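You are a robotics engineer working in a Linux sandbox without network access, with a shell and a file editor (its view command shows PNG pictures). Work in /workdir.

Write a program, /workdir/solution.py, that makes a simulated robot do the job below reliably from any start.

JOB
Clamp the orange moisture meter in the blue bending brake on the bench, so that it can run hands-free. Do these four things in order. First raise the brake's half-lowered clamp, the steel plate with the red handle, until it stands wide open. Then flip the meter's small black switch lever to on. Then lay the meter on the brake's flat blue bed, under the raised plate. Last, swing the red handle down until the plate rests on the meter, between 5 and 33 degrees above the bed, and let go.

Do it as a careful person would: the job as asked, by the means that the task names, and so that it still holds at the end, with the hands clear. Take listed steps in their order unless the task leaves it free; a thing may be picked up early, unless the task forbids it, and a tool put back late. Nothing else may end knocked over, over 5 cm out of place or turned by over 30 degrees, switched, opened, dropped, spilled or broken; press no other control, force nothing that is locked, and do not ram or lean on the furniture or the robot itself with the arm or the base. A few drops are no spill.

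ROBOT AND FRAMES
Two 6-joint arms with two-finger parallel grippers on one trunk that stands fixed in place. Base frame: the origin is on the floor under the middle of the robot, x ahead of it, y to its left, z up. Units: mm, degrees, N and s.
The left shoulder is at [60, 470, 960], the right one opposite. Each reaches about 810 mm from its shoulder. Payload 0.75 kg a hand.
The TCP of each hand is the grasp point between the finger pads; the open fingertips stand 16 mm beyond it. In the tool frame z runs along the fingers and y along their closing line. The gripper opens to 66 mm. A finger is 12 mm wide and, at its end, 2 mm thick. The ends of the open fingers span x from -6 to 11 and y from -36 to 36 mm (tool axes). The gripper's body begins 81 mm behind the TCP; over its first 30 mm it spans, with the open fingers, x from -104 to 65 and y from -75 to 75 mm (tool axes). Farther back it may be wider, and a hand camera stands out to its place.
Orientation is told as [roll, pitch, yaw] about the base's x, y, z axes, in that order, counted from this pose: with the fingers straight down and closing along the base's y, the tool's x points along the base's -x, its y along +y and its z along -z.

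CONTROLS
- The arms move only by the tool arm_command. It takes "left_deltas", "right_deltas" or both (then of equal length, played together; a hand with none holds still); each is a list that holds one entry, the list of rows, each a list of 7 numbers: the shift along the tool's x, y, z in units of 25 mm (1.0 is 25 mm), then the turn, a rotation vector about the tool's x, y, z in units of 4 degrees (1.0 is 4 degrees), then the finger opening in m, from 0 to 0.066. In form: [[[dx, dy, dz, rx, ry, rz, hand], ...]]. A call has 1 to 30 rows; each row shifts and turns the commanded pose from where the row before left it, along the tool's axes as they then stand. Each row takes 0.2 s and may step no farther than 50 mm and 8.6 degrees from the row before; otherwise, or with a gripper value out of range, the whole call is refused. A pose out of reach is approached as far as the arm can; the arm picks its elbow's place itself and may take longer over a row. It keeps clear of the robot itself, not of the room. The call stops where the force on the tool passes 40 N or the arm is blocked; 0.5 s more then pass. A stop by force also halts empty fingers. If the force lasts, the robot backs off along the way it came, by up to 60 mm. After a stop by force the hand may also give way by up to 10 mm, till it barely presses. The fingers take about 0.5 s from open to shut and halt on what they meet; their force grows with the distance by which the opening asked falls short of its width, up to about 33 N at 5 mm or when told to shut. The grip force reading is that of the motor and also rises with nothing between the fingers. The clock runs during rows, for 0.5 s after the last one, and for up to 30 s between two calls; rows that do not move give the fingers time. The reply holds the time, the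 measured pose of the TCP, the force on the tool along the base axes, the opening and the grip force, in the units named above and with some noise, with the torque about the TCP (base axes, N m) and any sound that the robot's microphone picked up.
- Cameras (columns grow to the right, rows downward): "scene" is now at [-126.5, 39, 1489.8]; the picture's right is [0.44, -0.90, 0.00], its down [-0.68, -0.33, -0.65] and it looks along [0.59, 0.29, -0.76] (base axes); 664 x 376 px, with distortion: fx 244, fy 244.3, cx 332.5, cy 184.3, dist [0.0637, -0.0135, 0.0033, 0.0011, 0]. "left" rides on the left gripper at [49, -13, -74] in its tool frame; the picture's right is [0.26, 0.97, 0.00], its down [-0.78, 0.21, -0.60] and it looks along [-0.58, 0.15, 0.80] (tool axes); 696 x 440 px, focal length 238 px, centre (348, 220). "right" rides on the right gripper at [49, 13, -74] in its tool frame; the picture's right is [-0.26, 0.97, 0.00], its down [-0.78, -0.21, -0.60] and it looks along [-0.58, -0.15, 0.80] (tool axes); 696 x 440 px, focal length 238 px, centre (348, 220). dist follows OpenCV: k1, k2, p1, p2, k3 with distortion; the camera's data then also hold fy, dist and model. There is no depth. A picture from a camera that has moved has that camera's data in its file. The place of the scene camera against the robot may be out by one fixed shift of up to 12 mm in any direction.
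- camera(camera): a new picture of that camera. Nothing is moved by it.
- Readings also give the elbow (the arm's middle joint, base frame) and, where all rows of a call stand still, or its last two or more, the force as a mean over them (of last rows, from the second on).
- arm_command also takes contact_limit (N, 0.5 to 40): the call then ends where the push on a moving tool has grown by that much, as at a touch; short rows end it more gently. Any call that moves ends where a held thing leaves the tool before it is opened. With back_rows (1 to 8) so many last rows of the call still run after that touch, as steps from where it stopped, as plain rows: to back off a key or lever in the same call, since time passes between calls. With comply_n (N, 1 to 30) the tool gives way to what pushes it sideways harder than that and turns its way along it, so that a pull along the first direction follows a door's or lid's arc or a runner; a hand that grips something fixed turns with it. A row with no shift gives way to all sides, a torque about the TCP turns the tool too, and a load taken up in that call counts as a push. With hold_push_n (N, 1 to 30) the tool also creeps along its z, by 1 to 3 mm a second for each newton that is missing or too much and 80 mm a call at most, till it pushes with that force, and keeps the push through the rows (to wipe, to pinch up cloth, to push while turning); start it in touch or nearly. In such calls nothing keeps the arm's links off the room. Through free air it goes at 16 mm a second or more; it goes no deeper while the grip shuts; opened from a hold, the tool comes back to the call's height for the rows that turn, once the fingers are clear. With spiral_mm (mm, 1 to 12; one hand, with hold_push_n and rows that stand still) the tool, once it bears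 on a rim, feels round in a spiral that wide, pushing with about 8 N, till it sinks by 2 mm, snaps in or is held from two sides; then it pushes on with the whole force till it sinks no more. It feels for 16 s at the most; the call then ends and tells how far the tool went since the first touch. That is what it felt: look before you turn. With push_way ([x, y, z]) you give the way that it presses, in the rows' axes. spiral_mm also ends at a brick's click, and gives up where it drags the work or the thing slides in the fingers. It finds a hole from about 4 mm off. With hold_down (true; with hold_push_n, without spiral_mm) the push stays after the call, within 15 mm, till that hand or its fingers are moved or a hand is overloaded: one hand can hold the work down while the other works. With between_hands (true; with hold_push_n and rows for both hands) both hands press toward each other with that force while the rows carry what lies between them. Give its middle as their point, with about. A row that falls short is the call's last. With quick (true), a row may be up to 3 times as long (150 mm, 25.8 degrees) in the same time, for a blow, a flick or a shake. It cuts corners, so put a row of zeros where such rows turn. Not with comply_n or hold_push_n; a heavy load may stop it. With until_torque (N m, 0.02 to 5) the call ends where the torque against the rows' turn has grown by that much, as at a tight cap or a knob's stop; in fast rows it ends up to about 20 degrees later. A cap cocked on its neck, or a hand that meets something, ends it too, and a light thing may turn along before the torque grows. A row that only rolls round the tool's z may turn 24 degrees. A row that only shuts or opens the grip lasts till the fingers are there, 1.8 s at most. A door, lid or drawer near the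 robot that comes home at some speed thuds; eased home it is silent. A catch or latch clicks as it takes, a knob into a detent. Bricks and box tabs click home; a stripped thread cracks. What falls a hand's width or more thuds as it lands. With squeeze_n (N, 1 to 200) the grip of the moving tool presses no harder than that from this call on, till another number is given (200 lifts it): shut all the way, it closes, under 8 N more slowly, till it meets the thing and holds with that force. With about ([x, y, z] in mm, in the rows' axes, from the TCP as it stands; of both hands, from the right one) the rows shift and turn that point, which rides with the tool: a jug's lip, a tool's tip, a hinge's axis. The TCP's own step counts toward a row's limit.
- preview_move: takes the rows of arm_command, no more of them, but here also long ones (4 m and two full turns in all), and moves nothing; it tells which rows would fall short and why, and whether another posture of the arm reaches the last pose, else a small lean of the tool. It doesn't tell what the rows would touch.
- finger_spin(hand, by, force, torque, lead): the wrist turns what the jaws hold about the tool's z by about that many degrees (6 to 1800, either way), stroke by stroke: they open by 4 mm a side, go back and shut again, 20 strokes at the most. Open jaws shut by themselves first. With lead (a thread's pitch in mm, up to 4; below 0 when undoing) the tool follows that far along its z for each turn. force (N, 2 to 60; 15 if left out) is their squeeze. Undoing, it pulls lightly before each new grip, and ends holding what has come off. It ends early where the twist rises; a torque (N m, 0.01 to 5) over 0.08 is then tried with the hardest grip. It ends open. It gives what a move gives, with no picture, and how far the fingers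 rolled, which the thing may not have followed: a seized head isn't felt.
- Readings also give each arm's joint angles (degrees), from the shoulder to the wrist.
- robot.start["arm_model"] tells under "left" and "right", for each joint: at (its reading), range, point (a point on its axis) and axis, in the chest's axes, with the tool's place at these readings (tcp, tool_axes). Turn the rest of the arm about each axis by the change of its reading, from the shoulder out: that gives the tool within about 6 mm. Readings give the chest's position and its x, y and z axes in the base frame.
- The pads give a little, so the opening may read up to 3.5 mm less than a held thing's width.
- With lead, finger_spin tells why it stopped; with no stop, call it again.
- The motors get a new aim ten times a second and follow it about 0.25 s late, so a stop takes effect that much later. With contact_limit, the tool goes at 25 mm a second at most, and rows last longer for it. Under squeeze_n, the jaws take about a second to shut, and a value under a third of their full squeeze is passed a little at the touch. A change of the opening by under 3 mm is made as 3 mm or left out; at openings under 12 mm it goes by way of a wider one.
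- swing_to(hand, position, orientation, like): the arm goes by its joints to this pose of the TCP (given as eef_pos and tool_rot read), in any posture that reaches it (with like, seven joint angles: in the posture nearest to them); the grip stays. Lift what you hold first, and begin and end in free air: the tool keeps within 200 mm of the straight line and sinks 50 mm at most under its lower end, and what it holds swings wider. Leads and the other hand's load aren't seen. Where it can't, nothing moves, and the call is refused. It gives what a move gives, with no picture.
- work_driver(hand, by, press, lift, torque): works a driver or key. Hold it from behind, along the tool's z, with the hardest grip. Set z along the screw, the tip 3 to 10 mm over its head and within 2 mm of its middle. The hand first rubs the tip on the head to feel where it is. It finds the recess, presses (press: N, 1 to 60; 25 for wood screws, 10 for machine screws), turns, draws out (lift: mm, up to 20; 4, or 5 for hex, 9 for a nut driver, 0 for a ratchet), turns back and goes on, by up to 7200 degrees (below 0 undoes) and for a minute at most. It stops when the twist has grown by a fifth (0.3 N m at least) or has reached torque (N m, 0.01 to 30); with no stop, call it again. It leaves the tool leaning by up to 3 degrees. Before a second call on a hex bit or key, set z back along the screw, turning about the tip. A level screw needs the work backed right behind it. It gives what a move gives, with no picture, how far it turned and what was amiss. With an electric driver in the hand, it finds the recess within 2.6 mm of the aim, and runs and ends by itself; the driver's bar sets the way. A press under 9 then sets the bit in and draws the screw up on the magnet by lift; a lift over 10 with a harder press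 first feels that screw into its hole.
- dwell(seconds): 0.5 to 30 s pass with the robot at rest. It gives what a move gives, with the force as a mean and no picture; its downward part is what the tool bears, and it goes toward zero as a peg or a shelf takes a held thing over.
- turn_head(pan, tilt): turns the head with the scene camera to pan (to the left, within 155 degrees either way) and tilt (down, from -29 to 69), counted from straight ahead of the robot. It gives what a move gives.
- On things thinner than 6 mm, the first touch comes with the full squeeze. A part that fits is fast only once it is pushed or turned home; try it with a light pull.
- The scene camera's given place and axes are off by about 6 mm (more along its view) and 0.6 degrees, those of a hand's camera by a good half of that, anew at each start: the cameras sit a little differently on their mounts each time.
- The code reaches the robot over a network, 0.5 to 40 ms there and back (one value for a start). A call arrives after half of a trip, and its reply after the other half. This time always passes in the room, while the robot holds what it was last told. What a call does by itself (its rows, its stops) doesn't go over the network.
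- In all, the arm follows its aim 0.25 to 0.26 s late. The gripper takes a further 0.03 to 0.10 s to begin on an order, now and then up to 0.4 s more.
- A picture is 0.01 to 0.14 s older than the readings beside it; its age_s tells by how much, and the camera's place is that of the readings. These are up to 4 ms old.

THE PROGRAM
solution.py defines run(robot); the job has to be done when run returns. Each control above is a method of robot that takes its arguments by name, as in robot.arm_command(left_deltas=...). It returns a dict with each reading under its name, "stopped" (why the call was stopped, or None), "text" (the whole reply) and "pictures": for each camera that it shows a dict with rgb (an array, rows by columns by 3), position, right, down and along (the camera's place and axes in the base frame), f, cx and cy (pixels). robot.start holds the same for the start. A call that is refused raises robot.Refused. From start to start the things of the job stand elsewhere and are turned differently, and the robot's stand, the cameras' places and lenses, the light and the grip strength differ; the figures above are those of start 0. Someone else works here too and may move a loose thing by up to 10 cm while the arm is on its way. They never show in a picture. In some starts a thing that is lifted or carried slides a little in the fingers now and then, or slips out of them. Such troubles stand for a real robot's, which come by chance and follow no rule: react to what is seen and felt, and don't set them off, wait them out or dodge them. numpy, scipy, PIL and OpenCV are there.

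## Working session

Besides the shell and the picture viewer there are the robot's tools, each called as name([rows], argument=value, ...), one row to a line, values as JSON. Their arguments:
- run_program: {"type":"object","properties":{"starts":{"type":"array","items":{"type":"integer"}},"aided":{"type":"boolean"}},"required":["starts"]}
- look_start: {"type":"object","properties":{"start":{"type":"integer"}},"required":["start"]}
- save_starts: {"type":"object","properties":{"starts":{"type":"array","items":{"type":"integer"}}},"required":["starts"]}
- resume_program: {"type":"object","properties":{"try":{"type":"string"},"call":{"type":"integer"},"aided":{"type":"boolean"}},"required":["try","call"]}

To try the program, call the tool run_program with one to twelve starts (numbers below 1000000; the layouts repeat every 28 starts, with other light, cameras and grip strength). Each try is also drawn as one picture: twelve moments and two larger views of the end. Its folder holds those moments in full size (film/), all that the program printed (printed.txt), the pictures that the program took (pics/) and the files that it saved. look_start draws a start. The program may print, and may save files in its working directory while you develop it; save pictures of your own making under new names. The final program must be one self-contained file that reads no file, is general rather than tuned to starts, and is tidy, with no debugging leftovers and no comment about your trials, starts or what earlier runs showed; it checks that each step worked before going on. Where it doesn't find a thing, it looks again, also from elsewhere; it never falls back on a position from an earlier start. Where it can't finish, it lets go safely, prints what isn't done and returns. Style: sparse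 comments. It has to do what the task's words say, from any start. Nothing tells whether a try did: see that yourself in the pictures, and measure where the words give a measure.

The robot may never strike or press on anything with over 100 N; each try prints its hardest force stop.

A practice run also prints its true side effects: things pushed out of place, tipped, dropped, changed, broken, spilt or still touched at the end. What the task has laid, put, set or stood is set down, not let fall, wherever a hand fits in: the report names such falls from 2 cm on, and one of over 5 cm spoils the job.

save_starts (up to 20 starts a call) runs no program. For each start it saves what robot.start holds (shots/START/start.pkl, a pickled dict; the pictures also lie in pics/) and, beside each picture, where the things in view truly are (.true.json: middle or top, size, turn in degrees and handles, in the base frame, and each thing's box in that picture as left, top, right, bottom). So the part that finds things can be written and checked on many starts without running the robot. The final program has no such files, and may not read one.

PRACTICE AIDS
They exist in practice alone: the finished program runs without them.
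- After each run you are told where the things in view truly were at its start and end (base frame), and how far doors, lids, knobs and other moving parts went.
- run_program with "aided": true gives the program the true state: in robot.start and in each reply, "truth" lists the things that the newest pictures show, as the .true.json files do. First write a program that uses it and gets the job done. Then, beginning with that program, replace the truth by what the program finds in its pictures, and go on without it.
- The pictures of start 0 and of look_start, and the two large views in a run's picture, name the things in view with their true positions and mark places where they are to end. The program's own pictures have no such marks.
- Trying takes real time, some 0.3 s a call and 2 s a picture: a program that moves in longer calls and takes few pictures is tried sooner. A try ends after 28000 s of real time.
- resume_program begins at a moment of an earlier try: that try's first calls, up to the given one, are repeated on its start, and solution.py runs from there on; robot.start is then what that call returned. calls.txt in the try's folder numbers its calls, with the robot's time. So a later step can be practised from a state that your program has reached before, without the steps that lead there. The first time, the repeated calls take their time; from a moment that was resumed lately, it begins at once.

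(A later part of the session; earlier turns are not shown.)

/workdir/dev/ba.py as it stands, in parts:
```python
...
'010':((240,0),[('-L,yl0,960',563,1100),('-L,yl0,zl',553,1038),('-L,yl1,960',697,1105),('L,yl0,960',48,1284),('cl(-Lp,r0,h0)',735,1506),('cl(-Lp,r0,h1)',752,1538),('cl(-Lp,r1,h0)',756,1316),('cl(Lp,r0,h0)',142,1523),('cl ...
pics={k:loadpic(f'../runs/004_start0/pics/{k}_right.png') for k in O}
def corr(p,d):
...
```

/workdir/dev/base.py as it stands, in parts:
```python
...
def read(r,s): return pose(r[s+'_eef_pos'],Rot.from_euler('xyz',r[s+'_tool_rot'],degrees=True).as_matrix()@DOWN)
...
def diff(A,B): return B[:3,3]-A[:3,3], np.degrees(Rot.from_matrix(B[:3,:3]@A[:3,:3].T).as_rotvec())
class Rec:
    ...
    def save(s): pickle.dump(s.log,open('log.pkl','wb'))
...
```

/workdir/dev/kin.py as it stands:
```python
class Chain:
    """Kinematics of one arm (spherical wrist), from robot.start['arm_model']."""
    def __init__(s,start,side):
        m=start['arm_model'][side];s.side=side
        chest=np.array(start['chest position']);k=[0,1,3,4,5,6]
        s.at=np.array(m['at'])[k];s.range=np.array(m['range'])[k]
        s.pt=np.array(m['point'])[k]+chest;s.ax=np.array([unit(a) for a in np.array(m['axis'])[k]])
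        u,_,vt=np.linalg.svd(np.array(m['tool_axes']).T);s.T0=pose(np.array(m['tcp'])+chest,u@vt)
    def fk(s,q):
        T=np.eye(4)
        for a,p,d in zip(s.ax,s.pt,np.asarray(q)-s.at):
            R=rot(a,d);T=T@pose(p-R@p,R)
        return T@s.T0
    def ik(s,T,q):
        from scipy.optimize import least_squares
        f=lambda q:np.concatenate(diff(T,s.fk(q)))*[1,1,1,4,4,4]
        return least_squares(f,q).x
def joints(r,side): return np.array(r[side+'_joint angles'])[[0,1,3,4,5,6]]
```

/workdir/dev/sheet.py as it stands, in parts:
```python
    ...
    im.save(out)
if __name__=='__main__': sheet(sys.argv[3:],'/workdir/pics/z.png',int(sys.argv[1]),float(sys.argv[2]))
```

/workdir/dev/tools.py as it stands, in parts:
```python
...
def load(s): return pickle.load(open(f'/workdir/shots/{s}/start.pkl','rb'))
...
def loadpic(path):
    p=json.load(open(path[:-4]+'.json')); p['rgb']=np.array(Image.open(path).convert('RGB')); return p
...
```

View /workdir/pics/z.png

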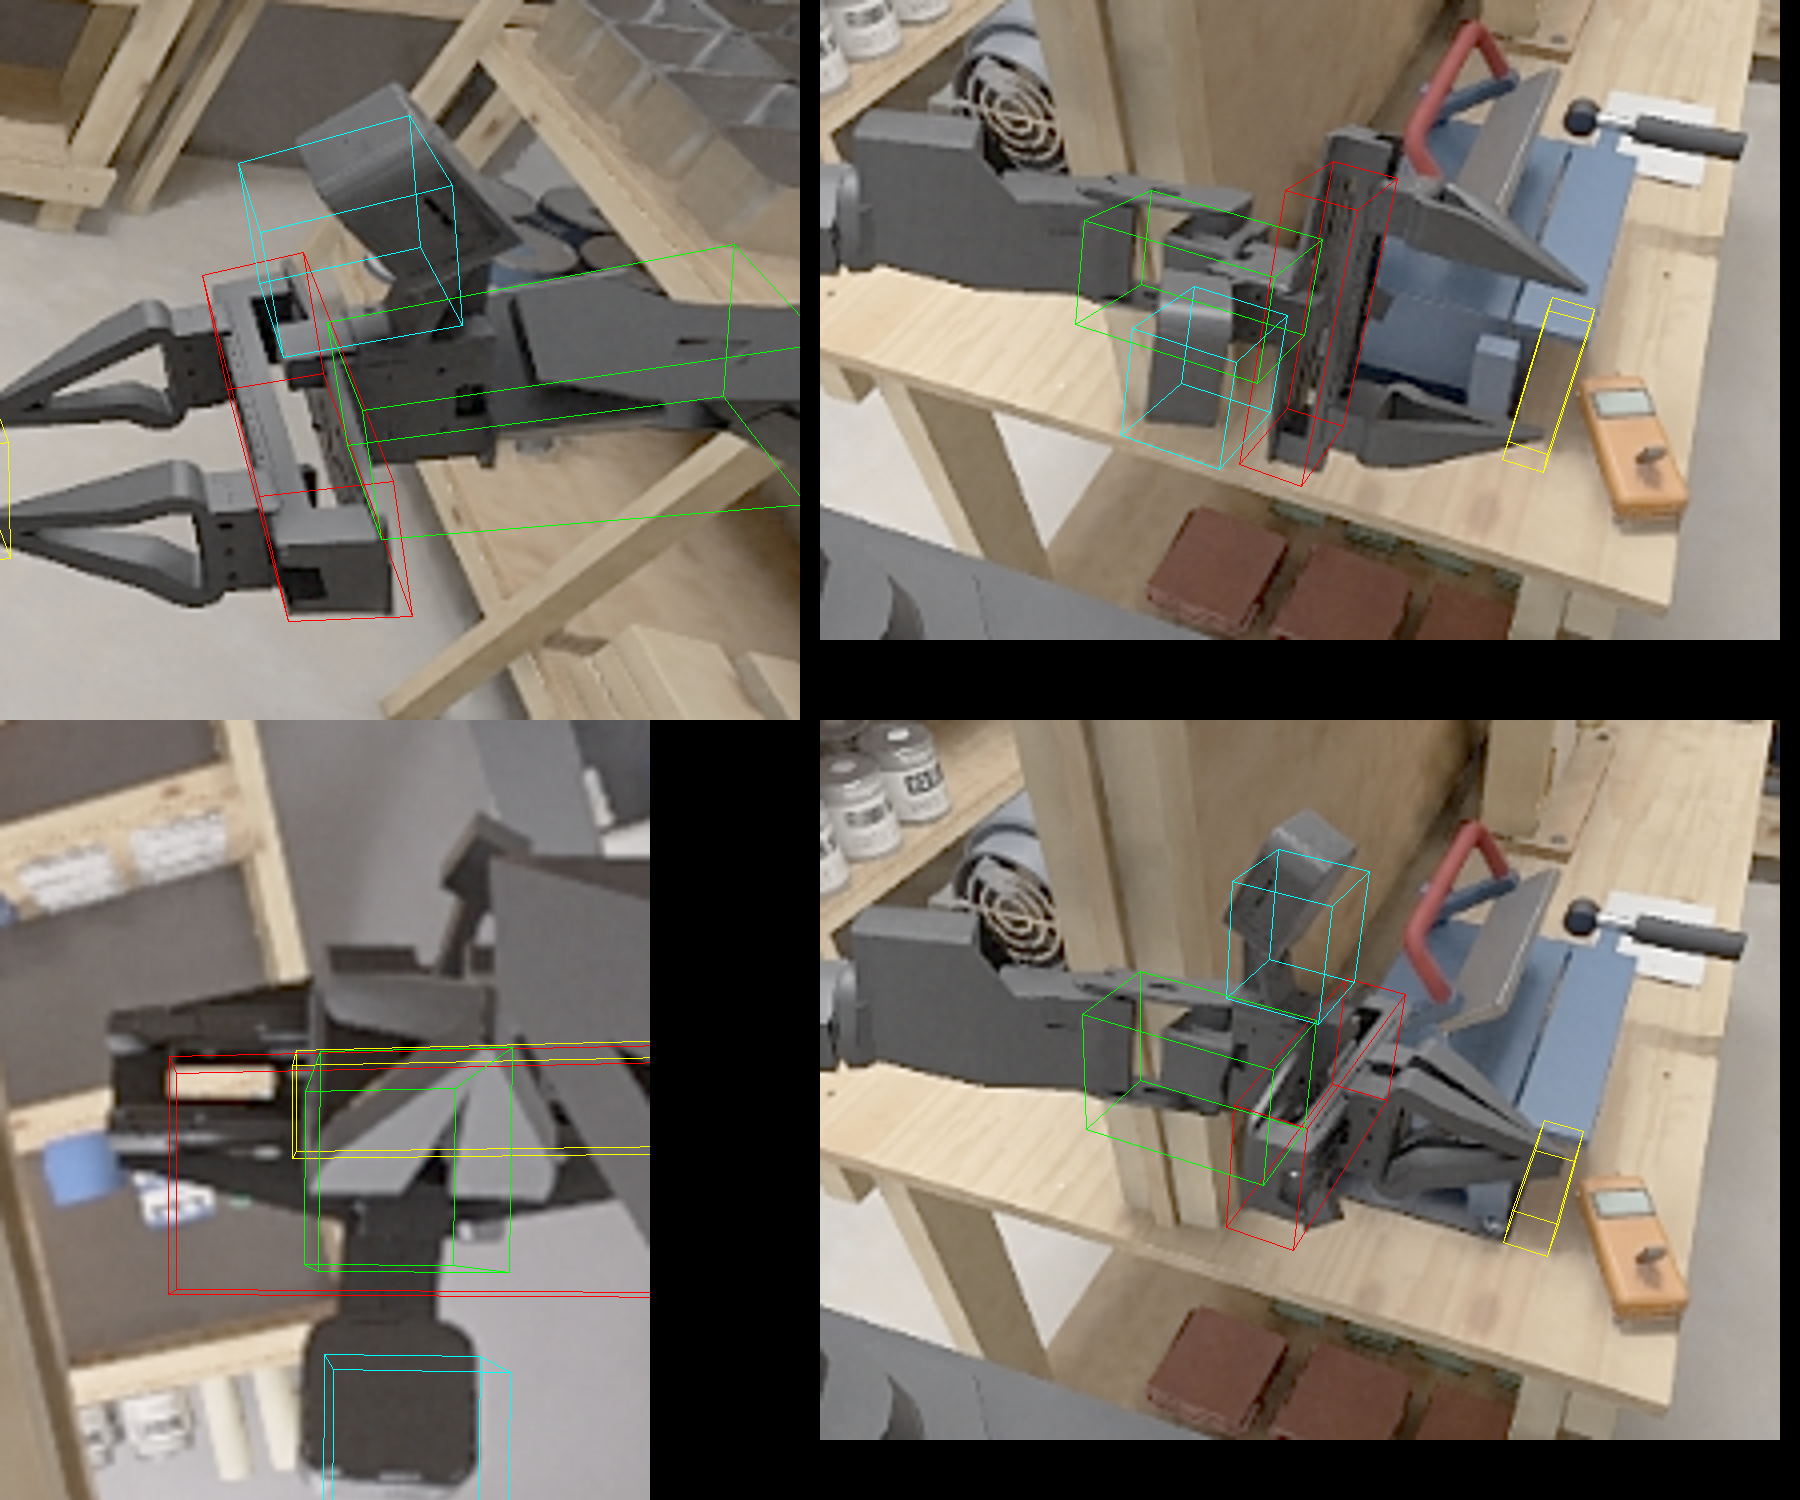

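```bash
mkdir -p /workdir/src; cd /workdir/src; cat > a_geo.py <<'E'
"""Clamp the moisture meter in the bending brake.

Lengths are in mm and angles in degrees; a pose is a 4x4 matrix in the base frame.
The brake's frame lies on the bench top under the middle of the clamp's hinge: x along the
hinge, y toward the wall. The meter's frame lies under the middle of its case: y toward the pins.
"""
import itertools

import cv2
import numpy as np
from scipy import ndimage, optimize
from scipy.spatial.transform import Rotation

SIDES = ("left", "right")
DOWN = np.diag([-1.0, 1.0, -1.0])
UP = np.array([0.0, 0.0, 1.0])
OPEN = 66.0

BENCH_Z = 860.0
BED_Z = 100.0
HINGE_Z = 121.0
CLAMP_OPEN = 85.0
BAR = np.array([0.0, -85.0, 59.0])
BAR_HALF, BAR_RADIUS = 90.0, 10.0
CASE = np.array([28.0, 65.0, 28.0])
LEVER = np.array([0.0, -27.5, 30.0])


class Trouble(Exception):
    """A step can't be done or didn't work."""


# ---------------------------------------------------------------- geometry

def unit(v):
    v = np.asarray(v, float)
    return v / np.linalg.norm(v, axis=-1, keepdims=True)


def wrap(angle):
    return (angle + 180.0) % 360.0 - 180.0


def pose(position=(0, 0, 0), axes=np.eye(3)):
    position, axes = np.asarray(position, float), np.asarray(axes, float)
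    T = np.zeros(np.broadcast_shapes(position.shape[:-1], axes.shape[:-2]) + (4, 4))
    T[..., :3, :3], T[..., :3, 3], T[..., 3, 3] = axes, position, 1.0
    return T


def turn(axis, angle):
    """Rotation matrices about axis 0, 1 or 2."""
    angle = np.radians(np.asarray(angle, float))
    i, j = (axis + 1) % 3, (axis + 2) % 3
    R = np.zeros(angle.shape + (3, 3))
    R[..., axis, axis] = 1.0
    R[..., i, i] = R[..., j, j] = np.cos(angle)
    R[..., j, i] = np.sin(angle)
    R[..., i, j] = -np.sin(angle)
    return R


def from_vector(v):
    return Rotation.from_rotvec(v, degrees=True).as_matrix()


def to_vector(R):
    return Rotation.from_matrix(R).as_rotvec(degrees=True)


def inverse(T):
    return np.linalg.inv(T)


def apply(T, points):
    return np.asarray(points, float) @ np.swapaxes(T[..., :3, :3], -1, -2) + (
        T[..., None, :3, 3] if T.ndim > 2 else T[:3, 3])


def shifted(T, by):
    return pose(by) @ T


def yaw_of(T):
    return float(np.degrees(np.arctan2(T[1, 0], T[0, 0])))


def flat_pose(x, y, z, yaw):
    return pose([x, y, z], turn(2, yaw))


def gap(A, B):
    """Distance and angle between two poses."""
    return np.linalg.norm(A[:3, 3] - B[:3, 3]), np.linalg.norm(to_vector(A[:3, :3].T @ B[:3, :3]))


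def line(A, B, step=8.0):
    """Poses along the straight way from A to B, both included."""
    distance, angle = gap(A, B)
    t = np.linspace(0, 1, int(max(distance, 3 * angle) / step) + 2)[:, None]
    axes = A[:3, :3] @ from_vector(t * to_vector(A[:3, :3].T @ B[:3, :3]))
    return pose(A[:3, 3] + t * (B[:3, 3] - A[:3, 3]), axes)


def clamp_frame(angle):
    return pose([0, 0, HINGE_Z], turn(0, -np.asarray(angle, float)))


class Boxes:
    """A set of boxes, each given by a pose and its x, y and z spans in that pose."""

    def __init__(self, items):
        self.items = list(items)
        spans = np.array([s for _, s in self.items], float).reshape(-1, 3, 2)
        self.frames = np.array([T for T, _ in self.items]) @ pose(spans.mean(2))
        self.half = np.diff(spans)[..., 0] / 2

    def __add__(self, other):
        return Boxes(self.items + other.items)

    def moved(self, T):
        return Boxes((T @ F, spans) for F, spans in self.items)

    def distance(self, points):
        flat = points.reshape(-1, 3).astype(np.float32)
        best = np.full(len(flat), np.inf, np.float32)
        for F, half in zip(inverse(self.frames).astype(np.float32), self.half.astype(np.float32)):
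            d = np.abs(F[:3, :3] @ flat.T + F[:3, 3:]) - half[:, None]
            best = np.minimum(best, np.sqrt((np.maximum(d, 0) ** 2).sum(0)) + np.minimum(d.max(0), 0))
        return best.reshape(points.shape[:-1])

    def hides(self, eye, points):
        hidden = np.zeros(len(points), bool)
        for F, half in zip(inverse(self.frames), self.half - 0.4):
            start = apply(F, eye)
            way = apply(F, points) - start + 1e-9
            a, b = (-half - start) / way, (half - start) / way
            enter, leave = np.minimum(a, b).max(1), np.maximum(a, b).min(1)
            hidden |= (enter < leave) & (enter < 1) & (leave > 0)
        return hidden


def boxes(spans, T=np.eye(4)):
    return Boxes((T, s) for s in spans)


BRAKE_BODY = boxes([(-130, 130, -132, 20, 8, 100), (-130, 130, -196, -136, 89, 100),
                    (-130, -112, -12, 12, 100, 133), (112, 130, -12, 12, 100, 133),
                    (-154, -136, -146, -116, 8, 85), (136, 154, -146, -116, 8, 85),
                    (-170, 170, -155, 50, 0, 8)])
CLAMP_PLATE = boxes([(-105, 105, -132, -74, -17, -7), (-100, -82, -95, 0, -7, 9), (82, 100, -95, 0, -7, 9)])
CLAMP_HANDLE = boxes([(-100, 100, -95, -75, 49, 69), (-100, -80, -95, -75, 9, 49), (80, 100, -95, -75, 9, 49)])
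SURROUNDINGS = boxes([(-272, 1200, -282, 545, -200, 0), (-250, -203, 83, 176, 0, 640), (-252, 1200, 118, 142, 0, 720),
                      (-168, 1200, -20, 125, 408, 570), (140, 200, -310, -110, 90, 140)])
ROBOT_TABLE = boxes([(-400, 160, -620, 620, 700, 890)])
METER_SOLID = boxes([(-28, 28, -65, 65, 0, 28), (-8, 8, -43, -12, 28, 57)])
E
cat > b_kin.py <<'E'


# ---------------------------------------------------------------- arm model

def hand_spheres(side, opening):
    """Centres and radii, in the tool frame, of spheres that cover the hand."""
    mirror = 1 if side == "right" else -1
    finger = [(-1, 1, 12, 4.5), (6, 1, 12, 4.5), (1, 3, 0, 8), (-1, 7, -17, 14), (-4, 13, -40, 21), (-5, 14, -62, 25)]
    balls = [(x, way * (opening / 2 + y), z, r) for way in (-1, 1) for x, y, z, r in finger]
    balls += [(x, y, -96, 26) for x in (-20, 10) for y in (-50, -17, 17, 50)]
    balls += [(52, 13 * mirror, -80, 20), (-78, 0, -119, 40), (-42, 0, -128, 27), (0, 0, -135, 40), (0, 0, -168, 40)]
    balls = np.array(balls, float)
    return balls[:, :3], balls[:, 3]


class Kinematics:
    """One arm: base turn, shoulder, elbow and a spherical wrist that is kept bent one way."""

    def __init__(self, start, side):
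        model = start["arm_model"][side]
        points = np.array(model["point"]) + start["chest position"]
        upper = points[3] - points[1]
        self.side = side
        self.mirror = np.sign(model["axis"][0][2])
        self.shoulder = points[1]
        self.upper = np.linalg.norm(upper)
        self.fore = np.linalg.norm(points[5] - points[3])
        self.hand = np.linalg.norm(np.array(model["tcp"]) - model["point"][5])
        self.crank = np.degrees(np.arctan2((upper @ turn(2, self.mirror * model["at"][0]))[0], upper[2])) - model["at"][1]
        self.low, self.high = (np.delete(model["range"], 2, 0) + [6, -6]).T
        self.low[2], self.low[4] = 20.0, 14.0

    def links(self, q):
        """Elbow, wrist and tool pose at joint angles q (..., 6)."""
        q = np.moveaxis(np.asarray(q, float), -1, 0)
        base = turn(2, self.mirror * q[0])
        elbow = self.shoulder + self.upper * (base @ turn(1, q[1] + self.crank))[..., 2]
        fore = base @ turn(1, q[1] + q[2])
        wrist = elbow + self.fore * fore[..., 2]
        axes = fore @ turn(2, self.mirror * q[3]) @ turn(1, q[4]) @ turn(2, self.mirror * q[5])
        return elbow, wrist, pose(wrist + self.hand * axes[..., 2], axes)

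    def tool(self, q):
        return self.links(q)[2]

    def solve(self, T):
        """Joint angles for tool poses T, and the least room they leave to a joint limit."""
        w = T[..., :3, 3] - self.hand * T[..., :3, 2] - self.shoulder
        reach = np.linalg.norm(w, axis=-1)
        heading = np.degrees(np.arctan2(w[..., 1], w[..., 0]))
        bend = np.arccos(np.clip((reach ** 2 - self.upper ** 2 - self.fore ** 2) / (2 * self.upper * self.fore), -1, 1))
        lean = np.degrees(np.arccos(w[..., 2] / reach)
                          - np.arctan2(self.fore * np.sin(bend), self.upper + self.fore * np.cos(bend)))
        bend = np.degrees(bend)
        W = np.swapaxes(turn(2, heading) @ turn(1, lean + bend), -1, -2) @ T[..., :3, :3]
        wrist = np.degrees([np.arctan2(W[..., 1, 2], W[..., 0, 2]), np.arccos(np.clip(W[..., 2, 2], -1, 1)),
                            np.arctan2(W[..., 2, 1], -W[..., 2, 0])])
        q = np.stack([self.mirror * heading, lean - self.crank, bend + self.crank,
                      self.mirror * wrist[0], wrist[1], self.mirror * wrist[2]], -1)
        return q, np.minimum(q - self.low, self.high - q).min(-1)

    def spheres(self, q, opening):
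        elbow, wrist, T = self.links(q)
        centres, radii = hand_spheres(self.side, opening)
        links = [wrist + t * (elbow - wrist) for t in np.linspace(0, 1, 8)]
        links += [elbow + t * (self.shoulder - elbow) for t in (0.2, 0.4, 0.6)]
        return (np.concatenate([apply(T, centres), np.stack(links, -2)], -2),
                np.r_[radii, 45, 45, 45, 38, 38, 42, 55, 62, 55, 40, 40])
E
cd ../dev; cat > study.py <<'E'
exec(open('../src/a_geo.py').read()+open('../src/b_kin.py').read())
from tools import load,truth
np.set_printoptions(precision=1,suppress=True,linewidth=170)
st=load(0);K={s:Kinematics(st,s) for s in SIDES}
BR=[(570,235),(570,185),(620,235),(570,285),(620,185)]
def world(b,ang,handle=True):
    B=flat_pose(*b,860,0);W=(BRAKE_BODY+SURROUNDINGS+CLAMP_PLATE.moved(clamp_frame(ang)))
    if handle: W=W+CLAMP_HANDLE.moved(clamp_frame(ang))
    return B,W.moved(B)+ROBOT_TABLE
def clear(k,T,W,o=66,skip=6):
    q,room=k.solve(T);c,r=k.spheres(q,o);d=W.distance(c)-r;d[...,[0,1,2,6,7,8]]+=skip;return q,room,d.min(-1)
def grasp(g,t,f,h=21): return pose([0,g,h],turn(0,t)@turn(2,90+180*f)@DOWN)
E
cat > s1.py <<'E'
exec(open('study.py').read())
print(K['left'].crank,K['left'].upper,K['left'].fore,K['left'].hand,K['left'].solve(pose([300.5,470.1,1158.3],turn(1,.4)@DOWN)))
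print(grasp(0,30,0))
for b in BR:
  B,W=world(b,85)
  for s in SIDES:
    print(b,s)
    for yaw in range(-75,61,15):
        best=[]
        for t in range(-45,66,5):
            sc=-99
            for f in (0,1):
              for g in (0,-15):
                xs=np.arange(-55,1,11)
                T=np.array([B@flat_pose(x,-142,100,yaw)@grasp(g,t,f) for x in xs])
                q,room,d=clear(K[s],T,W,skip=20);sc=max(sc,np.minimum(room,d).max())
            if sc>3: best.append(f'{t}:{sc:.0f}')
        if best: print('   yaw',yaw,' '.join(best))
E
python3 s1.py
```

```text
11.22440599618176 305.8809735828626 299.97383219207643 199.70493233768664 (array([ -0. , -19.2,  90.7,  -0. , 108.9,  -0. ]), np.float64(11.078092684888375))
[[-0.  -1.   0.   0. ]
 [-0.9  0.   0.5  0. ]
 [-0.5  0.  -0.9 21. ]
 [ 0.   0.   0.   1. ]]
(570, 235) left
   yaw -75 15:13 20:21 25:23 30:22 35:21 40:21 45:20 50:19 55:17 60:15 65:13
   yaw -60 25:8 30:14 35:17 40:18 45:18 50:17 55:16 60:15 65:13
   yaw 45 -45:4 -40:6 -35:6 -30:5
   yaw 60 -45:17 -40:21 -35:18 -30:19 -25:15 -20:8
(570, 235) right
   yaw -75 60:8 65:10
   yaw -60 50:13 55:16 60:15 65:13
   yaw -45 45:14 50:18 55:11 60:8 65:4
   yaw -30 45:13 50:17 55:18 60:13 65:10
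   yaw -15 50:11 55:15 60:16 65:15
   yaw 0 60:3 65:7
(570, 185) left
   yaw -75 35:12 40:16 45:18 50:19 55:17 60:15 65:13
   yaw 60 -45:14 -40:12 -35:12 -30:5
(570, 185) right
   yaw -75 40:10 45:16 50:19 55:18 60:15 65:13
   yaw -60 35:14 40:20 45:20 50:19 55:16 60:13 65:10
   yaw -45 35:18 40:21 45:20 50:16 55:8
   yaw -30 35:17 40:21 45:20 50:19 55:18 60:15 65:9
   yaw -15 35:4 40:16 45:20 50:19 55:18 60:16 65:15
   yaw 0 45:6 50:13 55:15 60:16 65:15
(620, 235) left
   yaw -75 30:9 35:17 40:19 45:20 50:19 55:17 60:15 65:13
   yaw -60 55:7 60:8 65:8
   yaw 45 -45:6 -40:6 -35:13 -30:17 -25:15 -20:7
   yaw 60 -45:20 -40:21 -35:21 -30:22 -25:21 -20:7
(620, 235) right
   yaw -60 60:9 65:11
   yaw -45 55:10 60:5
   yaw -30 55:7 60:12 65:11
   yaw -15 65:5
(570, 285) left
   yaw -75 0:14 5:22 10:24 15:23 20:23 25:23 30:22 35:21 40:21 45:20 50:19 55:17 60:15 65:13
   yaw -60 0:11 5:17 10:22 15:23 20:23 25:23 30:22 35:21 40:21 45:20 50:17 55:16 60:15 65:13
   yaw -45 -5:4 0:7 5:10 10:12 15:15 20:17 25:19 30:19 35:19 40:19 45:19 50:18 55:17 60:16 65:13
   yaw -30 -5:5 0:4
   yaw -15 -5:5 0:4
   yaw 0 -5:6 0:4
   yaw 15 -10:5 -5:6 0:4
   yaw 30 -30:7 -25:7 -20:7 -15:6 -10:8 -5:8 0:4
   yaw 45 -45:6 -40:6 -35:13 -30:20 -25:20 -20:17 -15:12 -10:11 -5:10 0:4
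   yaw 60 -45:13 -40:21 -35:21 -30:22 -25:23 -20:23 -15:19 -10:16 -5:12 0:4
(570, 285) right
   yaw -60 65:4
   yaw -45 60:10 65:9
   yaw -30 55:4 60:10 65:8
   yaw -15 65:6
(620, 185) left
   yaw -75 50:6 55:10 60:11 65:12
   yaw 45 -45:3
   yaw 60 -45:20 -40:20 -35:17 -30:12
(620, 185) right
   yaw -75 50:7 55:12 60:14 65:13
   yaw -60 45:13 50:17 55:16 60:13 65:9
   yaw -45 40:4 45:16 50:18 55:11
   yaw -30 45:13 50:17 55:18 60:16 65:14
   yaw -15 50:8 55:13 60:15 65:15
```

```bash
cd /workdir/src; sed -i 's/^from scipy import ndimage, optimize/from scipy import ndimage\nfrom scipy.sparse.csgraph import dijkstra/' a_geo.py; cat > c_arm.py <<'E'


# ---------------------------------------------------------------- motion

MM_PER_DEGREE = np.array([9.0, 10.0, 8.0, 3.5, 4.0, 2.0])
JOINT_PLAY = np.array([0.22, 0.65, 0.40, 0.30, 0.25, 0.25])
JOINT_SAG = np.array([0.0, 0.7, 0.0, 0.0, 0.3, 0.0])


def joint_line(a, b, step=12.0):
    return np.linspace(a, b, int(np.linalg.norm((b - a) * MM_PER_DEGREE) / step) + 2)


def route(kin, start, goal, clearance, margin=30.0):
    """Shortest joint path through a random road map that keeps its distance."""
    ends = clearance(np.array([start, goal]))
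    rng = np.random.default_rng(0)

    def free(q, margin):
        away = np.linalg.norm((q[:, None] - [start, goal]) * MM_PER_DEGREE, axis=2)
        return clearance(q) >= np.minimum(margin, (ends - 3 + 0.08 * away).min(1))

    if free(joint_line(start, goal), margin).all():
        return joint_line(start, goal)
    for count, spread, margin in ((150, 12, margin), (400, 22, margin), (800, 30, margin * 0.6)):
        nodes = start + rng.random((count, 1)) * (goal - start) + rng.normal(size=(count, 6)) * spread
        nodes = np.clip(nodes, kin.low, kin.high)
        nodes = np.vstack([start, goal, nodes[free(nodes, margin + 5)]])
        cost = np.linalg.norm((nodes[:, None] - nodes) * MM_PER_DEGREE, axis=2) ** 1.2
        checked = set()
        for _ in range(300):
            before = dijkstra(cost, indices=1, return_predecessors=True)[1]
            if before[0] < 0:
                break
            chain = [0]
            while chain[-1] != 1:
                chain.append(before[chain[-1]])
            legs = list(zip(chain, chain[1:]))
            for a, b in legs:
                if (a, b) not in checked:
                    if not free(joint_line(nodes[a], nodes[b]), margin).all():
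                        cost[a, b] = cost[b, a] = 0
                        break
                    checked.add((a, b))
            else:
                return np.vstack([joint_line(nodes[a], nodes[b]) for a, b in legs])
    raise Trouble(f"no free way for the {kin.side} arm")


class Arm:
    """Moves one arm along joint paths, making up for the friction and sag of its joints."""

    def __init__(self, rig, side):
        self.rig, self.side = rig, side
        self.kin = Kinematics(rig.state, side)
        self.aim = self.q
        self.sag = JOINT_SAG.copy()
        self.way = np.zeros(6)
        self.grip = OPEN
        self.shift, self.twist = np.zeros(3), np.eye(3)

    def reading(self, name):
        return self.rig.state[f"{self.side}_{name}"]

    @property
    def q(self):
        return np.delete(self.reading("joint angles"), 2)

    @property
    def read_pose(self):
        axes = Rotation.from_euler("xyz", self.reading("tool_rot"), degrees=True).as_matrix() @ DOWN
        return pose(self.reading("eef_pos"), axes)

    @property
    def pose(self):
        """The tool's pose as corrected by the last look through its camera."""
        T = self.read_pose
        return pose(T[:3, 3] + self.shift, self.twist @ T[:3, :3])

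    def solve(self, T):
        return self.kin.solve(pose(T[..., :3, 3] - self.shift, self.twist.T @ T[..., :3, :3]))

    def send(self, aims, rest=0, **options):
        """Command these joint angles, a row each; tells why the arm stopped short, if it did."""
        poses = self.kin.tool(np.vstack([self.aim, *aims]))
        rows = []
        for step in inverse(poses[:-1]) @ poses[1:]:
            distance, angle = gap(np.eye(4), step)
            parts = line(np.eye(4), step, 24.0) if distance > 48 or angle > 8.2 else [np.eye(4), step]
            for a, b in zip(parts, parts[1:]):
                d = inverse(a) @ b
                rows.append([*d[:3, 3] / 25, *to_vector(d[:3, :3]) / 4])
        rows = [[*map(float, row), self.grip / 1000] for row in rows + [[0] * 6] * rest]
        for i in range(0, len(rows), 30):
            reply = self.rig.call("arm_command", **{f"{self.side}_deltas": [rows[i:i + 30]]}, **options)
            stop = reply["stopped"] or next((key for key in reply if "out of reach" in key), None)
            if stop:
                self.aim, self.way = self.q - self.sag, np.zeros(6)
                return stop
        self.aim = np.vstack([self.aim, *aims])[-1]
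        return None

    def follow(self, path, pace=30.0, free=True, lead=0.0, **options):
        """Run along a joint path by `pace` mm a row. Only a run through free air teaches the sag."""
        path = np.vstack([self.q, path])
        run = np.r_[0, np.cumsum(np.linalg.norm(np.diff(path, axis=0) * MM_PER_DEGREE, axis=1))]
        stations = np.linspace(0, run[-1], int(run[-1] / pace) + 2)
        path = np.stack([np.interp(stations, run, joint) for joint in path.T], 1)
        aims, extreme = [], path[0]
        for q in path[1:]:
            moves = (np.abs(q - extreme) > 0.08) | ((q - extreme) * self.way > 0)
            self.way = np.where(moves, np.sign(q - extreme), self.way)
            extreme = np.where(moves, q, extreme)
            aims.append(q - self.sag + self.way * JOINT_PLAY + lead)
        stop = self.send(aims, **options)
        if free and not stop:
            self.sag = np.clip(self.q - self.aim + self.way * JOINT_PLAY, JOINT_SAG - 3, JOINT_SAG + 3)
        return stop

    def straight(self, goal, pace=12.0, free=True, within=None, **options):
        """Move the tool straight to a pose, and trim till it is `within` so many mm of it."""
        path, room = self.solve(line(self.pose, goal)[1:])
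        if room.min() < -5.5 or np.abs(np.diff(np.vstack([self.q, path]), axis=0)).max() > 40:
            raise Trouble(f"the {self.side} arm can't reach")
        stop = self.follow(path, pace, free, **options)
        for _ in range(4):
            distance, angle = gap(self.pose, goal)
            if stop or within is None or (distance < within and angle < within):
                break
            stop = self.follow(path[-1:], pace, free, **options)
        return stop

    def set_grip(self, opening, **options):
        self.grip = opening
        self.send([], rest=5, **options)
        return self.reading("opening")


class Rig:
    """The robot with its latest readings."""

    def __init__(self, robot):
        self.robot, self.state = robot, dict(robot.start)
        self.arms = {side: Arm(self, side) for side in SIDES}

    def call(self, name, **arguments):
        reply = getattr(self.robot, name)(**arguments)
        self.state.update(reply)
        return reply

    def picture(self, camera):
        return self.call("camera", camera=camera)["pictures"][camera]
E
cd ../dev; cat > s2.py <<'E'
exec(open('study.py').read())
# handle grasps: tool z heading/elevation, tool turned with the clamp by a share of its angle
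def hg(ang,x,head,elev,f,share):
    z=np.array([np.cos(np.radians(elev))*np.cos(np.radians(head)),np.cos(np.radians(elev))*np.sin(np.radians(head)),-np.sin(np.radians(elev))])
    y=unit(np.cross(z,[1,0,0]))*(1-2*f);R=np.c_[np.cross(y,z),y,z]
    C=clamp_frame(ang);return pose(apply(C,(BAR+[x,0,0])[None])[:,0],turn(0,-(ang-50)*share)@R)
angs=np.array([10,20,35,50,65,77,85.])
res=[]
Ws={(b,a):world(b,a,False) for b in BR for a in angs}
for x,head,elev,f,share in itertools.product([-60,-45],range(-10,70,10),range(15,75,10),(0,1),(0,.3,.6,1)):
    sc=99;rm=99
    for b in BR:
        T=Ws[b,10][0]@hg(angs,x,head,elev,f,share)
        for a,t in zip(angs,T):
            q,room,d=clear(K['left'],t,Ws[b,a][1],50,0);sc=min(sc,d);rm=min(rm,room)
        if sc<0 or rm<0: break
    else: res.append((round(float(sc),1),round(float(rm)),x,head,elev,f,share))
for r in sorted(res)[::-1][:30]: print(r)
E
python3 s2.py
```

```text
(no output)
```

```bash
cd /workdir/dev; cat > s2.py <<'E'
exec(open('study.py').read())
def hg(ang,x,head,elev,f,spin=0):
    z=np.stack([np.cos(np.radians(elev))*np.cos(np.radians(head)),np.cos(np.radians(elev))*np.sin(np.radians(head)),-np.sin(np.radians(elev))],-1)
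    y=unit(np.cross(z,[1,0,0]))*(1-2*f);R=np.stack([np.cross(y,z),y,z],-1)
    C=clamp_frame(ang);return pose(apply(C,BAR+[x,0,0]),R)
H,E=np.meshgrid(np.arange(-30,91,10.),np.arange(5,86,10.))
for b in [(570,185),(620,185),(570,285)]:
  for a in (15,85):
    B,W=world(b,a,False)
    for f in (0,1):
        q,room,d=clear(K['left'],B@hg(a,-60,H,E,f),W,50,0)
        s=np.where(room>0,d,-99);i=np.unravel_index(s.argmax(),s.shape)
        print(b,a,f,'best',s.max().round(),'head',H[i],'elev',E[i],q[i],'n',(s>0).sum(), [(int(h),int(e)) for h,e in zip(H[s>0],E[s>0])][:14])
E
python3 s2.py
```

```text
(570, 185) 15 0 best 39.0 head 0.0 elev 25.0 [ 52.6  18.9  86.5 -70.1  50.  -90.5] n 35 [(-20, 5), (-10, 5), (0, 5), (-20, 15), (-10, 15), (0, 15), (10, 15), (20, 15), (30, 15), (40, 15), (-20, 25), (-10, 25), (0, 25), (10, 25)]
(570, 185) 15 1 best 41.0 head 0.0 elev 25.0 [ 52.6  18.9  86.5 -70.1  50.   89.5] n 34 [(-20, 5), (-10, 5), (0, 5), (-10, 15), (0, 15), (10, 15), (20, 15), (30, 15), (40, 15), (-20, 25), (-10, 25), (0, 25), (10, 25), (20, 25)]
(570, 185) 85 0 best -10.0 head 30.0 elev 15.0 [  49.4   18.7   91.2  -79.1   75.2 -138.7] n 0 []
(570, 185) 85 1 best -1.0 head 10.0 elev 5.0 [  46.5   10.5  110.8 -104.2   59.    60.1] n 0 []
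(620, 185) 15 0 best 42.0 head 0.0 elev 35.0 [  46.3   26.7   68.4  -48.6   52.1 -114.1] n 29 [(-20, 5), (-10, 5), (0, 5), (-20, 15), (-10, 15), (0, 15), (10, 15), (20, 15), (30, 15), (-20, 25), (-10, 25), (0, 25), (10, 25), (20, 25)]
(620, 185) 15 1 best 41.0 head 0.0 elev 25.0 [ 47.8  25.1  76.8 -66.8  46.9  82.8] n 28 [(-20, 5), (0, 5), (-20, 15), (-10, 15), (0, 15), (10, 15), (20, 15), (30, 15), (-20, 25), (-10, 25), (0, 25), (10, 25), (20, 25), (30, 25)]
(620, 185) 85 0 best -10.0 head 30.0 elev 15.0 [  44.7   25.    81.3  -79.2   71.5 -143.4] n 0 []
(620, 185) 85 1 best -1.0 head 10.0 elev 5.0 [  41.4   16.3  102.1 -105.7   54.    58.1] n 0 []
(570, 285) 15 0 best 43.0 head 0.0 elev 45.0 [  39.2    8.3   90.7  -36.1   49.3 -124.6] n 57 [(-20, 5), (-10, 5), (0, 5), (-20, 15), (-10, 15), (0, 15), (10, 15), (20, 15), (30, 15), (40, 15), (50, 15), (60, 15), (-10, 25), (0, 25)]
(570, 285) 15 1 best 41.0 head 0.0 elev 25.0 [ 43.1   5.6 105.5 -75.9  39.7  93.5] n 59 [(-20, 5), (-10, 5), (0, 5), (-20, 15), (-10, 15), (0, 15), (10, 15), (20, 15), (30, 15), (40, 15), (50, 15), (60, 15), (70, 15), (-10, 25)]
(570, 285) 85 0 best -10.0 head 30.0 elev 15.0 [  39.1    6.6  108.8  -84.5   65.  -134.5] n 0 []
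(570, 285) 85 1 best -1.0 head 10.0 elev 5.0 [  33.5   -0.2  125.1 -116.5   50.    68.9] n 0 []
```

```bash
cd /workdir/src; cat > d_see.py <<'E'


# ---------------------------------------------------------------- pictures

class View:
    """A picture with its camera, and the colour maps that edges are sought in."""

    def __init__(self, picture):
        u, _, vt = np.linalg.svd(np.array([picture["right"], picture["down"], picture["along"]], float).T)
        self.camera = pose(picture["position"], u @ vt)
        self.focus = np.array([picture["f"], picture.get("fy", picture["f"])])
        self.centre = np.array([picture["cx"], picture["cy"]])
        self.dist = np.array(picture.get("dist", np.zeros(5)), float)
        self.rgb = cv2.GaussianBlur(np.asarray(picture["rgb"], np.float32), (0, 0), 0.7)
        self.size = np.array(self.rgb.shape[1::-1])
        self.blocked = np.zeros(self.rgb.shape[:2], np.uint8)
        self.log = np.log(self.rgb + 12)
        r, g, b = np.moveaxis(self.log, 2, 0)
        self.maps = {"any": np.dstack([g, 2 * (b - r)]) / 0.25,
                     "red": (r - g - (g - b))[..., None] / 0.25,
                     "orange": (r - g + 0.25 * (r - b) + 0.12 * r)[..., None] / 0.15}

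    def project(self, points):
        """Pixels of points given in the camera's frame."""
        xy = points[..., :2] / np.maximum(points[..., 2:], 1.0)
        x, y = np.moveaxis(np.clip(xy, -1.9, 1.9), -1, 0)
        k1, k2, p1, p2, k3 = self.dist
        r2 = x * x + y * y
        radial = 1 + r2 * (k1 + r2 * (k2 + r2 * k3))
        bent = [x * radial + 2 * p1 * x * y + p2 * (r2 + 2 * x * x), y * radial + p1 * (r2 + 2 * y * y) + 2 * p2 * x * y]
        return np.stack(bent, -1) * self.focus + self.centre

    def on_plane(self, pixels, height):
        """Where the rays through these pixels meet a level plane."""
        K = np.array([[self.focus[0], 0, self.centre[0]], [0, self.focus[1], self.centre[1]], [0, 0, 1]])
        xy = cv2.undistortPoints(np.asarray(pixels, float).reshape(-1, 1, 2), K, self.dist)[:, 0]
        rays = np.c_[xy, np.ones(len(xy))] @ self.camera[:3, :3].T
        return self.camera[:3, 3] + rays * (height - self.camera[2, 3]) / np.minimum(rays[:, 2:], -1e-3)

    def shows(self, pixels):
        inside = ((pixels > 4) & (pixels < self.size - 5)).all(-1)
        x, y = np.moveaxis(np.clip(pixels, 0, self.size - 1).astype(int), -1, 0)
        return inside & (self.blocked[y, x] == 0)

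    def sample(self, image, pixels):
        flat = pixels.reshape(-1, pixels.shape[-2], 2).astype(np.float32)
        out = cv2.remap(image, flat, None, cv2.INTER_LINEAR, borderMode=cv2.BORDER_REPLICATE)
        return out.reshape(pixels.shape[:-1] + (-1,))

    def edge_strength(self, kind, pixels, normals, offsets):
        """How much the colour changes across each outline point at these offsets along its normal."""
        spots = pixels[:, None] + offsets[:, None] * normals[:, None]
        step = self.sample(self.maps[kind], spots - normals[:, None]) - self.sample(self.maps[kind], spots + normals[:, None])
        strength = np.linalg.norm(step, axis=2) if kind == "any" else np.maximum(step[..., 0], 0)
        return strength * self.shows(spots)


# An outline gives, for an eye in its own frame, points with their tangents and outward directions.

def segment(a, b, outward, step):
    a, b = np.asarray(a, float), np.asarray(b, float)
    count = max(1, int(np.linalg.norm(b - a) / step))
    points = a + (np.arange(count)[:, None] + 0.5) / count * (b - a)
    return np.stack(np.broadcast_arrays(points, unit(b - a), outward), 1)


def box_outline(solid, step=8.0):
    parts = []
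    for F, half in zip(solid.frames, solid.half):
        for axis, s, t in itertools.product(range(3), (-1, 1), (-1, 1)):
            side, along = np.roll([0, s, t], axis), np.roll([1, 0, 0], axis)
            a, b = apply(F, [(side - along) * half, (side + along) * half])
            parts.append(segment(a, b, F[:3, :3] @ side, step))
    points = np.concatenate(parts)
    return lambda eye: points


def tube_outline(ends, radius, step=6.0):
    axis = np.concatenate([segment(a, b, np.zeros(3), step) for a, b in ends])

    def outline(eye):
        centre, tangent = axis[:, 0], axis[:, 1]
        toward = eye - centre
        toward -= tangent * (toward * tangent).sum(1, keepdims=True)
        lean = np.minimum(radius / np.linalg.norm(toward, axis=1, keepdims=True), 1)
        normals = [lean * unit(toward) + way * np.sqrt(1 - lean ** 2) * np.cross(tangent, unit(toward)) for way in (-1, 1)]
        return np.concatenate([np.stack([centre + radius * n, tangent, n], 1) for n in normals])
    return outline


def fit(view, parts, place, start, spread, reaches, solid=None):
    """Fit outlines to a picture's edges.

    parts are (outline, colour map) pairs; place(values) gives each one's pose in the camera's frame
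    and solid(values) what may hide them. Returns the values and, for each part, how many of its
    points are in view and how many of them lie on an edge.
    """
    start, spread = np.asarray(start[0], float), np.asarray(spread, float)
    return start
E
cd ../dev; cat > cal.py <<'E'
exec(open('../src/a_geo.py').read()+open('../src/b_kin.py').read()+open('../src/d_see.py').read())
from tools import loadpic,zoom,Image,ImageDraw
from scipy.optimize import least_squares
import glob,pickle
np.set_printoptions(precision=1,suppress=True,linewidth=170)
D0=dict(L=130,yl0=-196,yl1=-136,yb=-132,yr=14,yp=12,zp=133,xpi=112,sx0=154,sx1=136,sy0=-146,sy1=-116,sz=85,Bx=170,By=-155,Bz=8,Lp=105,r0=-132,r1=-74,h0=-17,h1=-7,zl=89,ax0=82,ax1=100,ay=-95,ah=9,hx=90,hr=10,hy=-85,hz=59)
def model(d):
    d=type('D',(),d)
    body=boxes([(-d.L,d.L,d.yb,d.yr,d.Bz,100),(-d.L,d.L,d.yl0,d.yl1,d.zl,100),(-d.L,-d.xpi,-d.yp,d.yp,100,d.zp),(d.xpi,d.L,-d.yp,d.yp,100,d.zp),(-d.sx0,-d.sx1,d.sy0,d.sy1,d.Bz,d.sz),(-d.Bx,d.Bx,d.By,50,0,d.Bz)])
    pl=boxes([(-d.Lp,d.Lp,d.r0,d.r1,d.h0,d.h1),(-d.ax1,-d.ax0,d.ay,0,d.h1,d.ah),(d.ax0,d.ax1,d.ay,0,d.h1,d.ah)])
    ends=[((-d.hx+15,d.hy,d.hz),(d.hx-15,d.hy,d.hz))]+[((s*d.hx,d.hy,14),(s*d.hx,d.hy,d.hz-14)) for s in(-1,1)]
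    return body,pl,ends,d.hr
def pts(d,ang,eye,n=None):
    body,pl,ends,hr=model(d);C=clamp_frame(ang);e=apply(inverse(C),eye)
    def tr(s): return np.stack([apply(C,s[:,0]),s[:,1]@C[:3,:3].T,s[:,2]@C[:3,:3].T],1)
    a=box_outline(body)(eye);b=tr(box_outline(pl)(e));c=tr(tube_outline(ends,hr)(e))
    return np.concatenate([a,b,c]),np.r_[np.zeros(len(a)+len(b)),np.ones(len(c))],body+pl.moved(C)
# fixed sample counts so that dimensions can vary
_seg=segment
def segment(a,b,o,step):
    a,b=np.asarray(a,float),np.asarray(b,float);L=np.linalg.norm(b-a);n=24 if L>190 else 10 if L>45 else 3
    return _seg(a,b,o,L/(n+.01))
def camera(v,B,x): return inverse(B)@pose(v.camera[:3,3]+x[:3],from_vector(x[3:])@v.camera[:3,:3])
def fingermask(v,side):
    m=np.zeros(v.blocked.shape,np.uint8)
    for P in ([(268,172),(284,200),(238,440),(0,440),(0,275)],[(426,128),(696,130),(696,440),(590,440),(426,165)]):
        P=np.array(P)
        if side=='left': P[:,0]=695-P[:,0]
        cv2.fillPoly(m,[P],1)
    v.blocked=cv2.dilate(m,np.ones((9,9)))
def match(v,cam,d,ang,R):
    S,k,solid=pts(d,ang,cam[:3,3]);I=inverse(cam);X=apply(I,S[:,0]);u=v.project(X)
    t=v.project(apply(I,S[:,0]+S[:,1]))-u;n=unit(t[:,::-1]*[1,-1]+1e-9);o=v.project(apply(I,S[:,0]+S[:,2]))-u;n*=np.sign((o*n).sum(1)+1e-9)[:,None]
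    ok=v.shows(u)&(X[:,2]>30)&~solid.hides(cam[:3,3],S[:,0]);off=np.arange(-R,R+.1,.25)
    E=np.where(k[:,None]==0,v.edge_strength('any',u,n,off),v.edge_strength('red',u,n,off));E=np.minimum(E,3)*np.exp(-(off/R)**2/1.5)
    j=E.argmax(1);w=np.clip(E.max(1),0,1)*ok*(E.max(1)>.25)
    return u+off[j,None]*n,n,w,u,ok
if __name__=='__main__':
    files=[f'../runs/004_start0/pics/{k}_right.png' for k in('006','008','010','012','015','017','020','022')]+['../runs/005_start0/pics/011_right.png']
    V=[View(loadpic(f)) for f in files];B=flat_pose(570,235,860,0);X=[]
    for v in V:
        fingermask(v,'right');best=None;rng=np.random.default_rng(0)
        for tr in range(12):
            x=np.r_[0,0,0,rng.normal(size=3)*1.5]
            for R in(10,7,5,3,2):
                tg,n,w,u,ok=match(v,camera(v,B,x),D0,35,R);S=pts(D0,35,camera(v,B,x)[:3,3])[0][:,0]
                x=least_squares(lambda x:np.r_[((v.project(apply(inverse(camera(v,B,x)),S))-tg)*n).sum(1)*w,x/[8,8,8,3,3,3]],x,loss='cauchy',f_scale=R/3,max_nfev=5).x
            if best is None or w.sum()>best[0]: best=(w.sum(),x,ok.sum())
        print(best);X.append(best[1])
    d=dict(D0);names=[k for k in D0 if k not in('hy','hz')]
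    for R in(4,3,2,2):
        M=[match(v,camera(v,B,x),d,35,R) for v,x in zip(V,X)]
        def res(p):
            dd={**d,**dict(zip(names,p))};out=[(p[:len(names)]-[D0[k] for k in names])/6]
            for v,x,(tg,n,w,u,ok) in zip(V,p[len(names):].reshape(-1,6),M):
                c=camera(v,B,x);S=pts(dd,35,c[:3,3])[0][:,0];out+=[(((v.project(apply(inverse(c),S))-tg)*n).sum(1)*w)[w>0],x/[8,8,8,3,3,3]]
            return np.concatenate(out)
        p=least_squares(res,np.r_[[d[k] for k in names],np.ravel(X)],loss='cauchy',f_scale=R/3,max_nfev=4).x
        d.update(zip(names,p));X=p[len(names):].reshape(-1,6)
    print({k:round(float(x),1) for k,x in d.items()});print(X)
    pickle.dump((files,[camera(v,B,x) for v,x in zip(V,X)],d),open('cal.pkl','wb'))
    out=Image.new('RGB',(1800,1200))
    for i,(j,box) in enumerate([(0,(280,200,580,400)),(5,(180,0,580,266)),(6,(100,0,580,320)),(8,(0,0,420,280))]):
        v=V[j];tg,n,w,u,ok=match(v,camera(v,B,X[j]),d,35,2);im=Image.fromarray((255*(v.rgb/255)**.7).astype('uint8')).crop(box).resize((900,600),Image.BICUBIC);dr=ImageDraw.Draw(im);k=900/(box[2]-box[0])
        for a in (u[ok]+.5-box[:2])*k: dr.ellipse([*(a-1.5),*(a+1.5)],fill='lime')
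        out.paste(im,(i%2*900,i//2*600))
    out.save('../pics/z.png')
E
time python3 cal.py
```

```text
(np.float64(508.59252515541493), array([ 4.1,  5.7,  3.7,  1.3,  0.3, -0. ]), np.int64(531))
(np.float64(468.3025669653813), array([ 1.5,  3. ,  0.9,  1.7,  0.4, -0.2]), np.int64(494))
(np.float64(444.2065969849061), array([ 1.4,  2.9,  4.8,  1.6, -0.1, -1.2]), np.int64(480))
(np.float64(402.75849404209504), array([ 3.1,  4. ,  9.7,  1.1,  0.1, -0.4]), np.int64(418))
(np.float64(238.14779031681687), array([ 6.4,  0.6,  5.9,  1. , -0. , -0.6]), np.int64(249))
(np.float64(291.8070931139744), array([-0.4, -3.4,  0.5,  0.8,  0.1, -1.4]), np.int64(306))
(np.float64(260.64716718822126), array([-1.3, -3.7, -0.1, -0.3,  0.7, -1.9]), np.int64(281))
(np.float64(402.2882430914258), array([ 1.6, -0.9, -3. , -0.7,  1.7, -0.8]), np.int64(421))
(np.float64(376.53760163677316), array([ 2. ,  5.5,  8.6,  1.9,  0.5, -0.7]), np.int64(398))Traceback (most recent call last):
  File "/workdir/dev/cal.py", line 58, in <module>
    p=least_squares(res,np.r_[[d[k] for k in names],np.ravel(X)],loss='cauchy',f_scale=R/3,max_nfev=4).x
      ~~~~~~~~~~~~~^^^^^^^^^^^^^^^^^^^^^^^^^^^^^^^^^^^^^^^^^^^^^^^^^^^^^^^^^^^^^^^^^^^^^^^^^^^^^^^^^^^
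    return func(*args, **kwargs)
    result = trf(vector_fun.fun, vector_fun.jac, x0, f0, J0, lb, ub, ftol, xtol,
                 gtol, max_nfev, x_scale, loss_function, tr_solver,
                 tr_options.copy(), verbose, callback=callback_wrapped)
    return trf_no_bounds(
        fun, jac, x0, f0, J0, ftol, xtol, gtol, max_nfev, x_scale,
        loss_function, tr_solver, tr_options, verbose, callback=callback)
    f_new = fun(x_new)
    self._update_fun()
    ~~~~~~~~~~~~~~~~^^
    self.f = self.fun_wrapped(xp_copy(self.x))
             ~~~~~~~~~~~~~~~~^^^^^^^^^^^^^^^^^
    return np.atleast_1d(self.fun(x))
                         ~~~~~~~~^^^
    return self.f(x, *self.args, **self.kwargs)
           ~~~~~~^^^^^^^^^^^^^^^^^^^^^^^^^^^^^^
  File "/workdir/dev/cal.py", line 56, in res
    c=camera(v,B,x);S=pts(dd,35,c[:3,3])[0][:,0];out+=[(((v.project(apply(inverse(c),S))-tg)*n).sum(1)*w)[w>0],x/[8,8,8,3,3,3]]
                                                          ~~~~~~~~~~~~~~~~~~~~~~~~~~~~~~^~~
ValueError: operands could not be broadcast together with shapes (1000,2) (972,2) 

real	0m22.310s
user	0m22.054s
sys	0m0.257s
```

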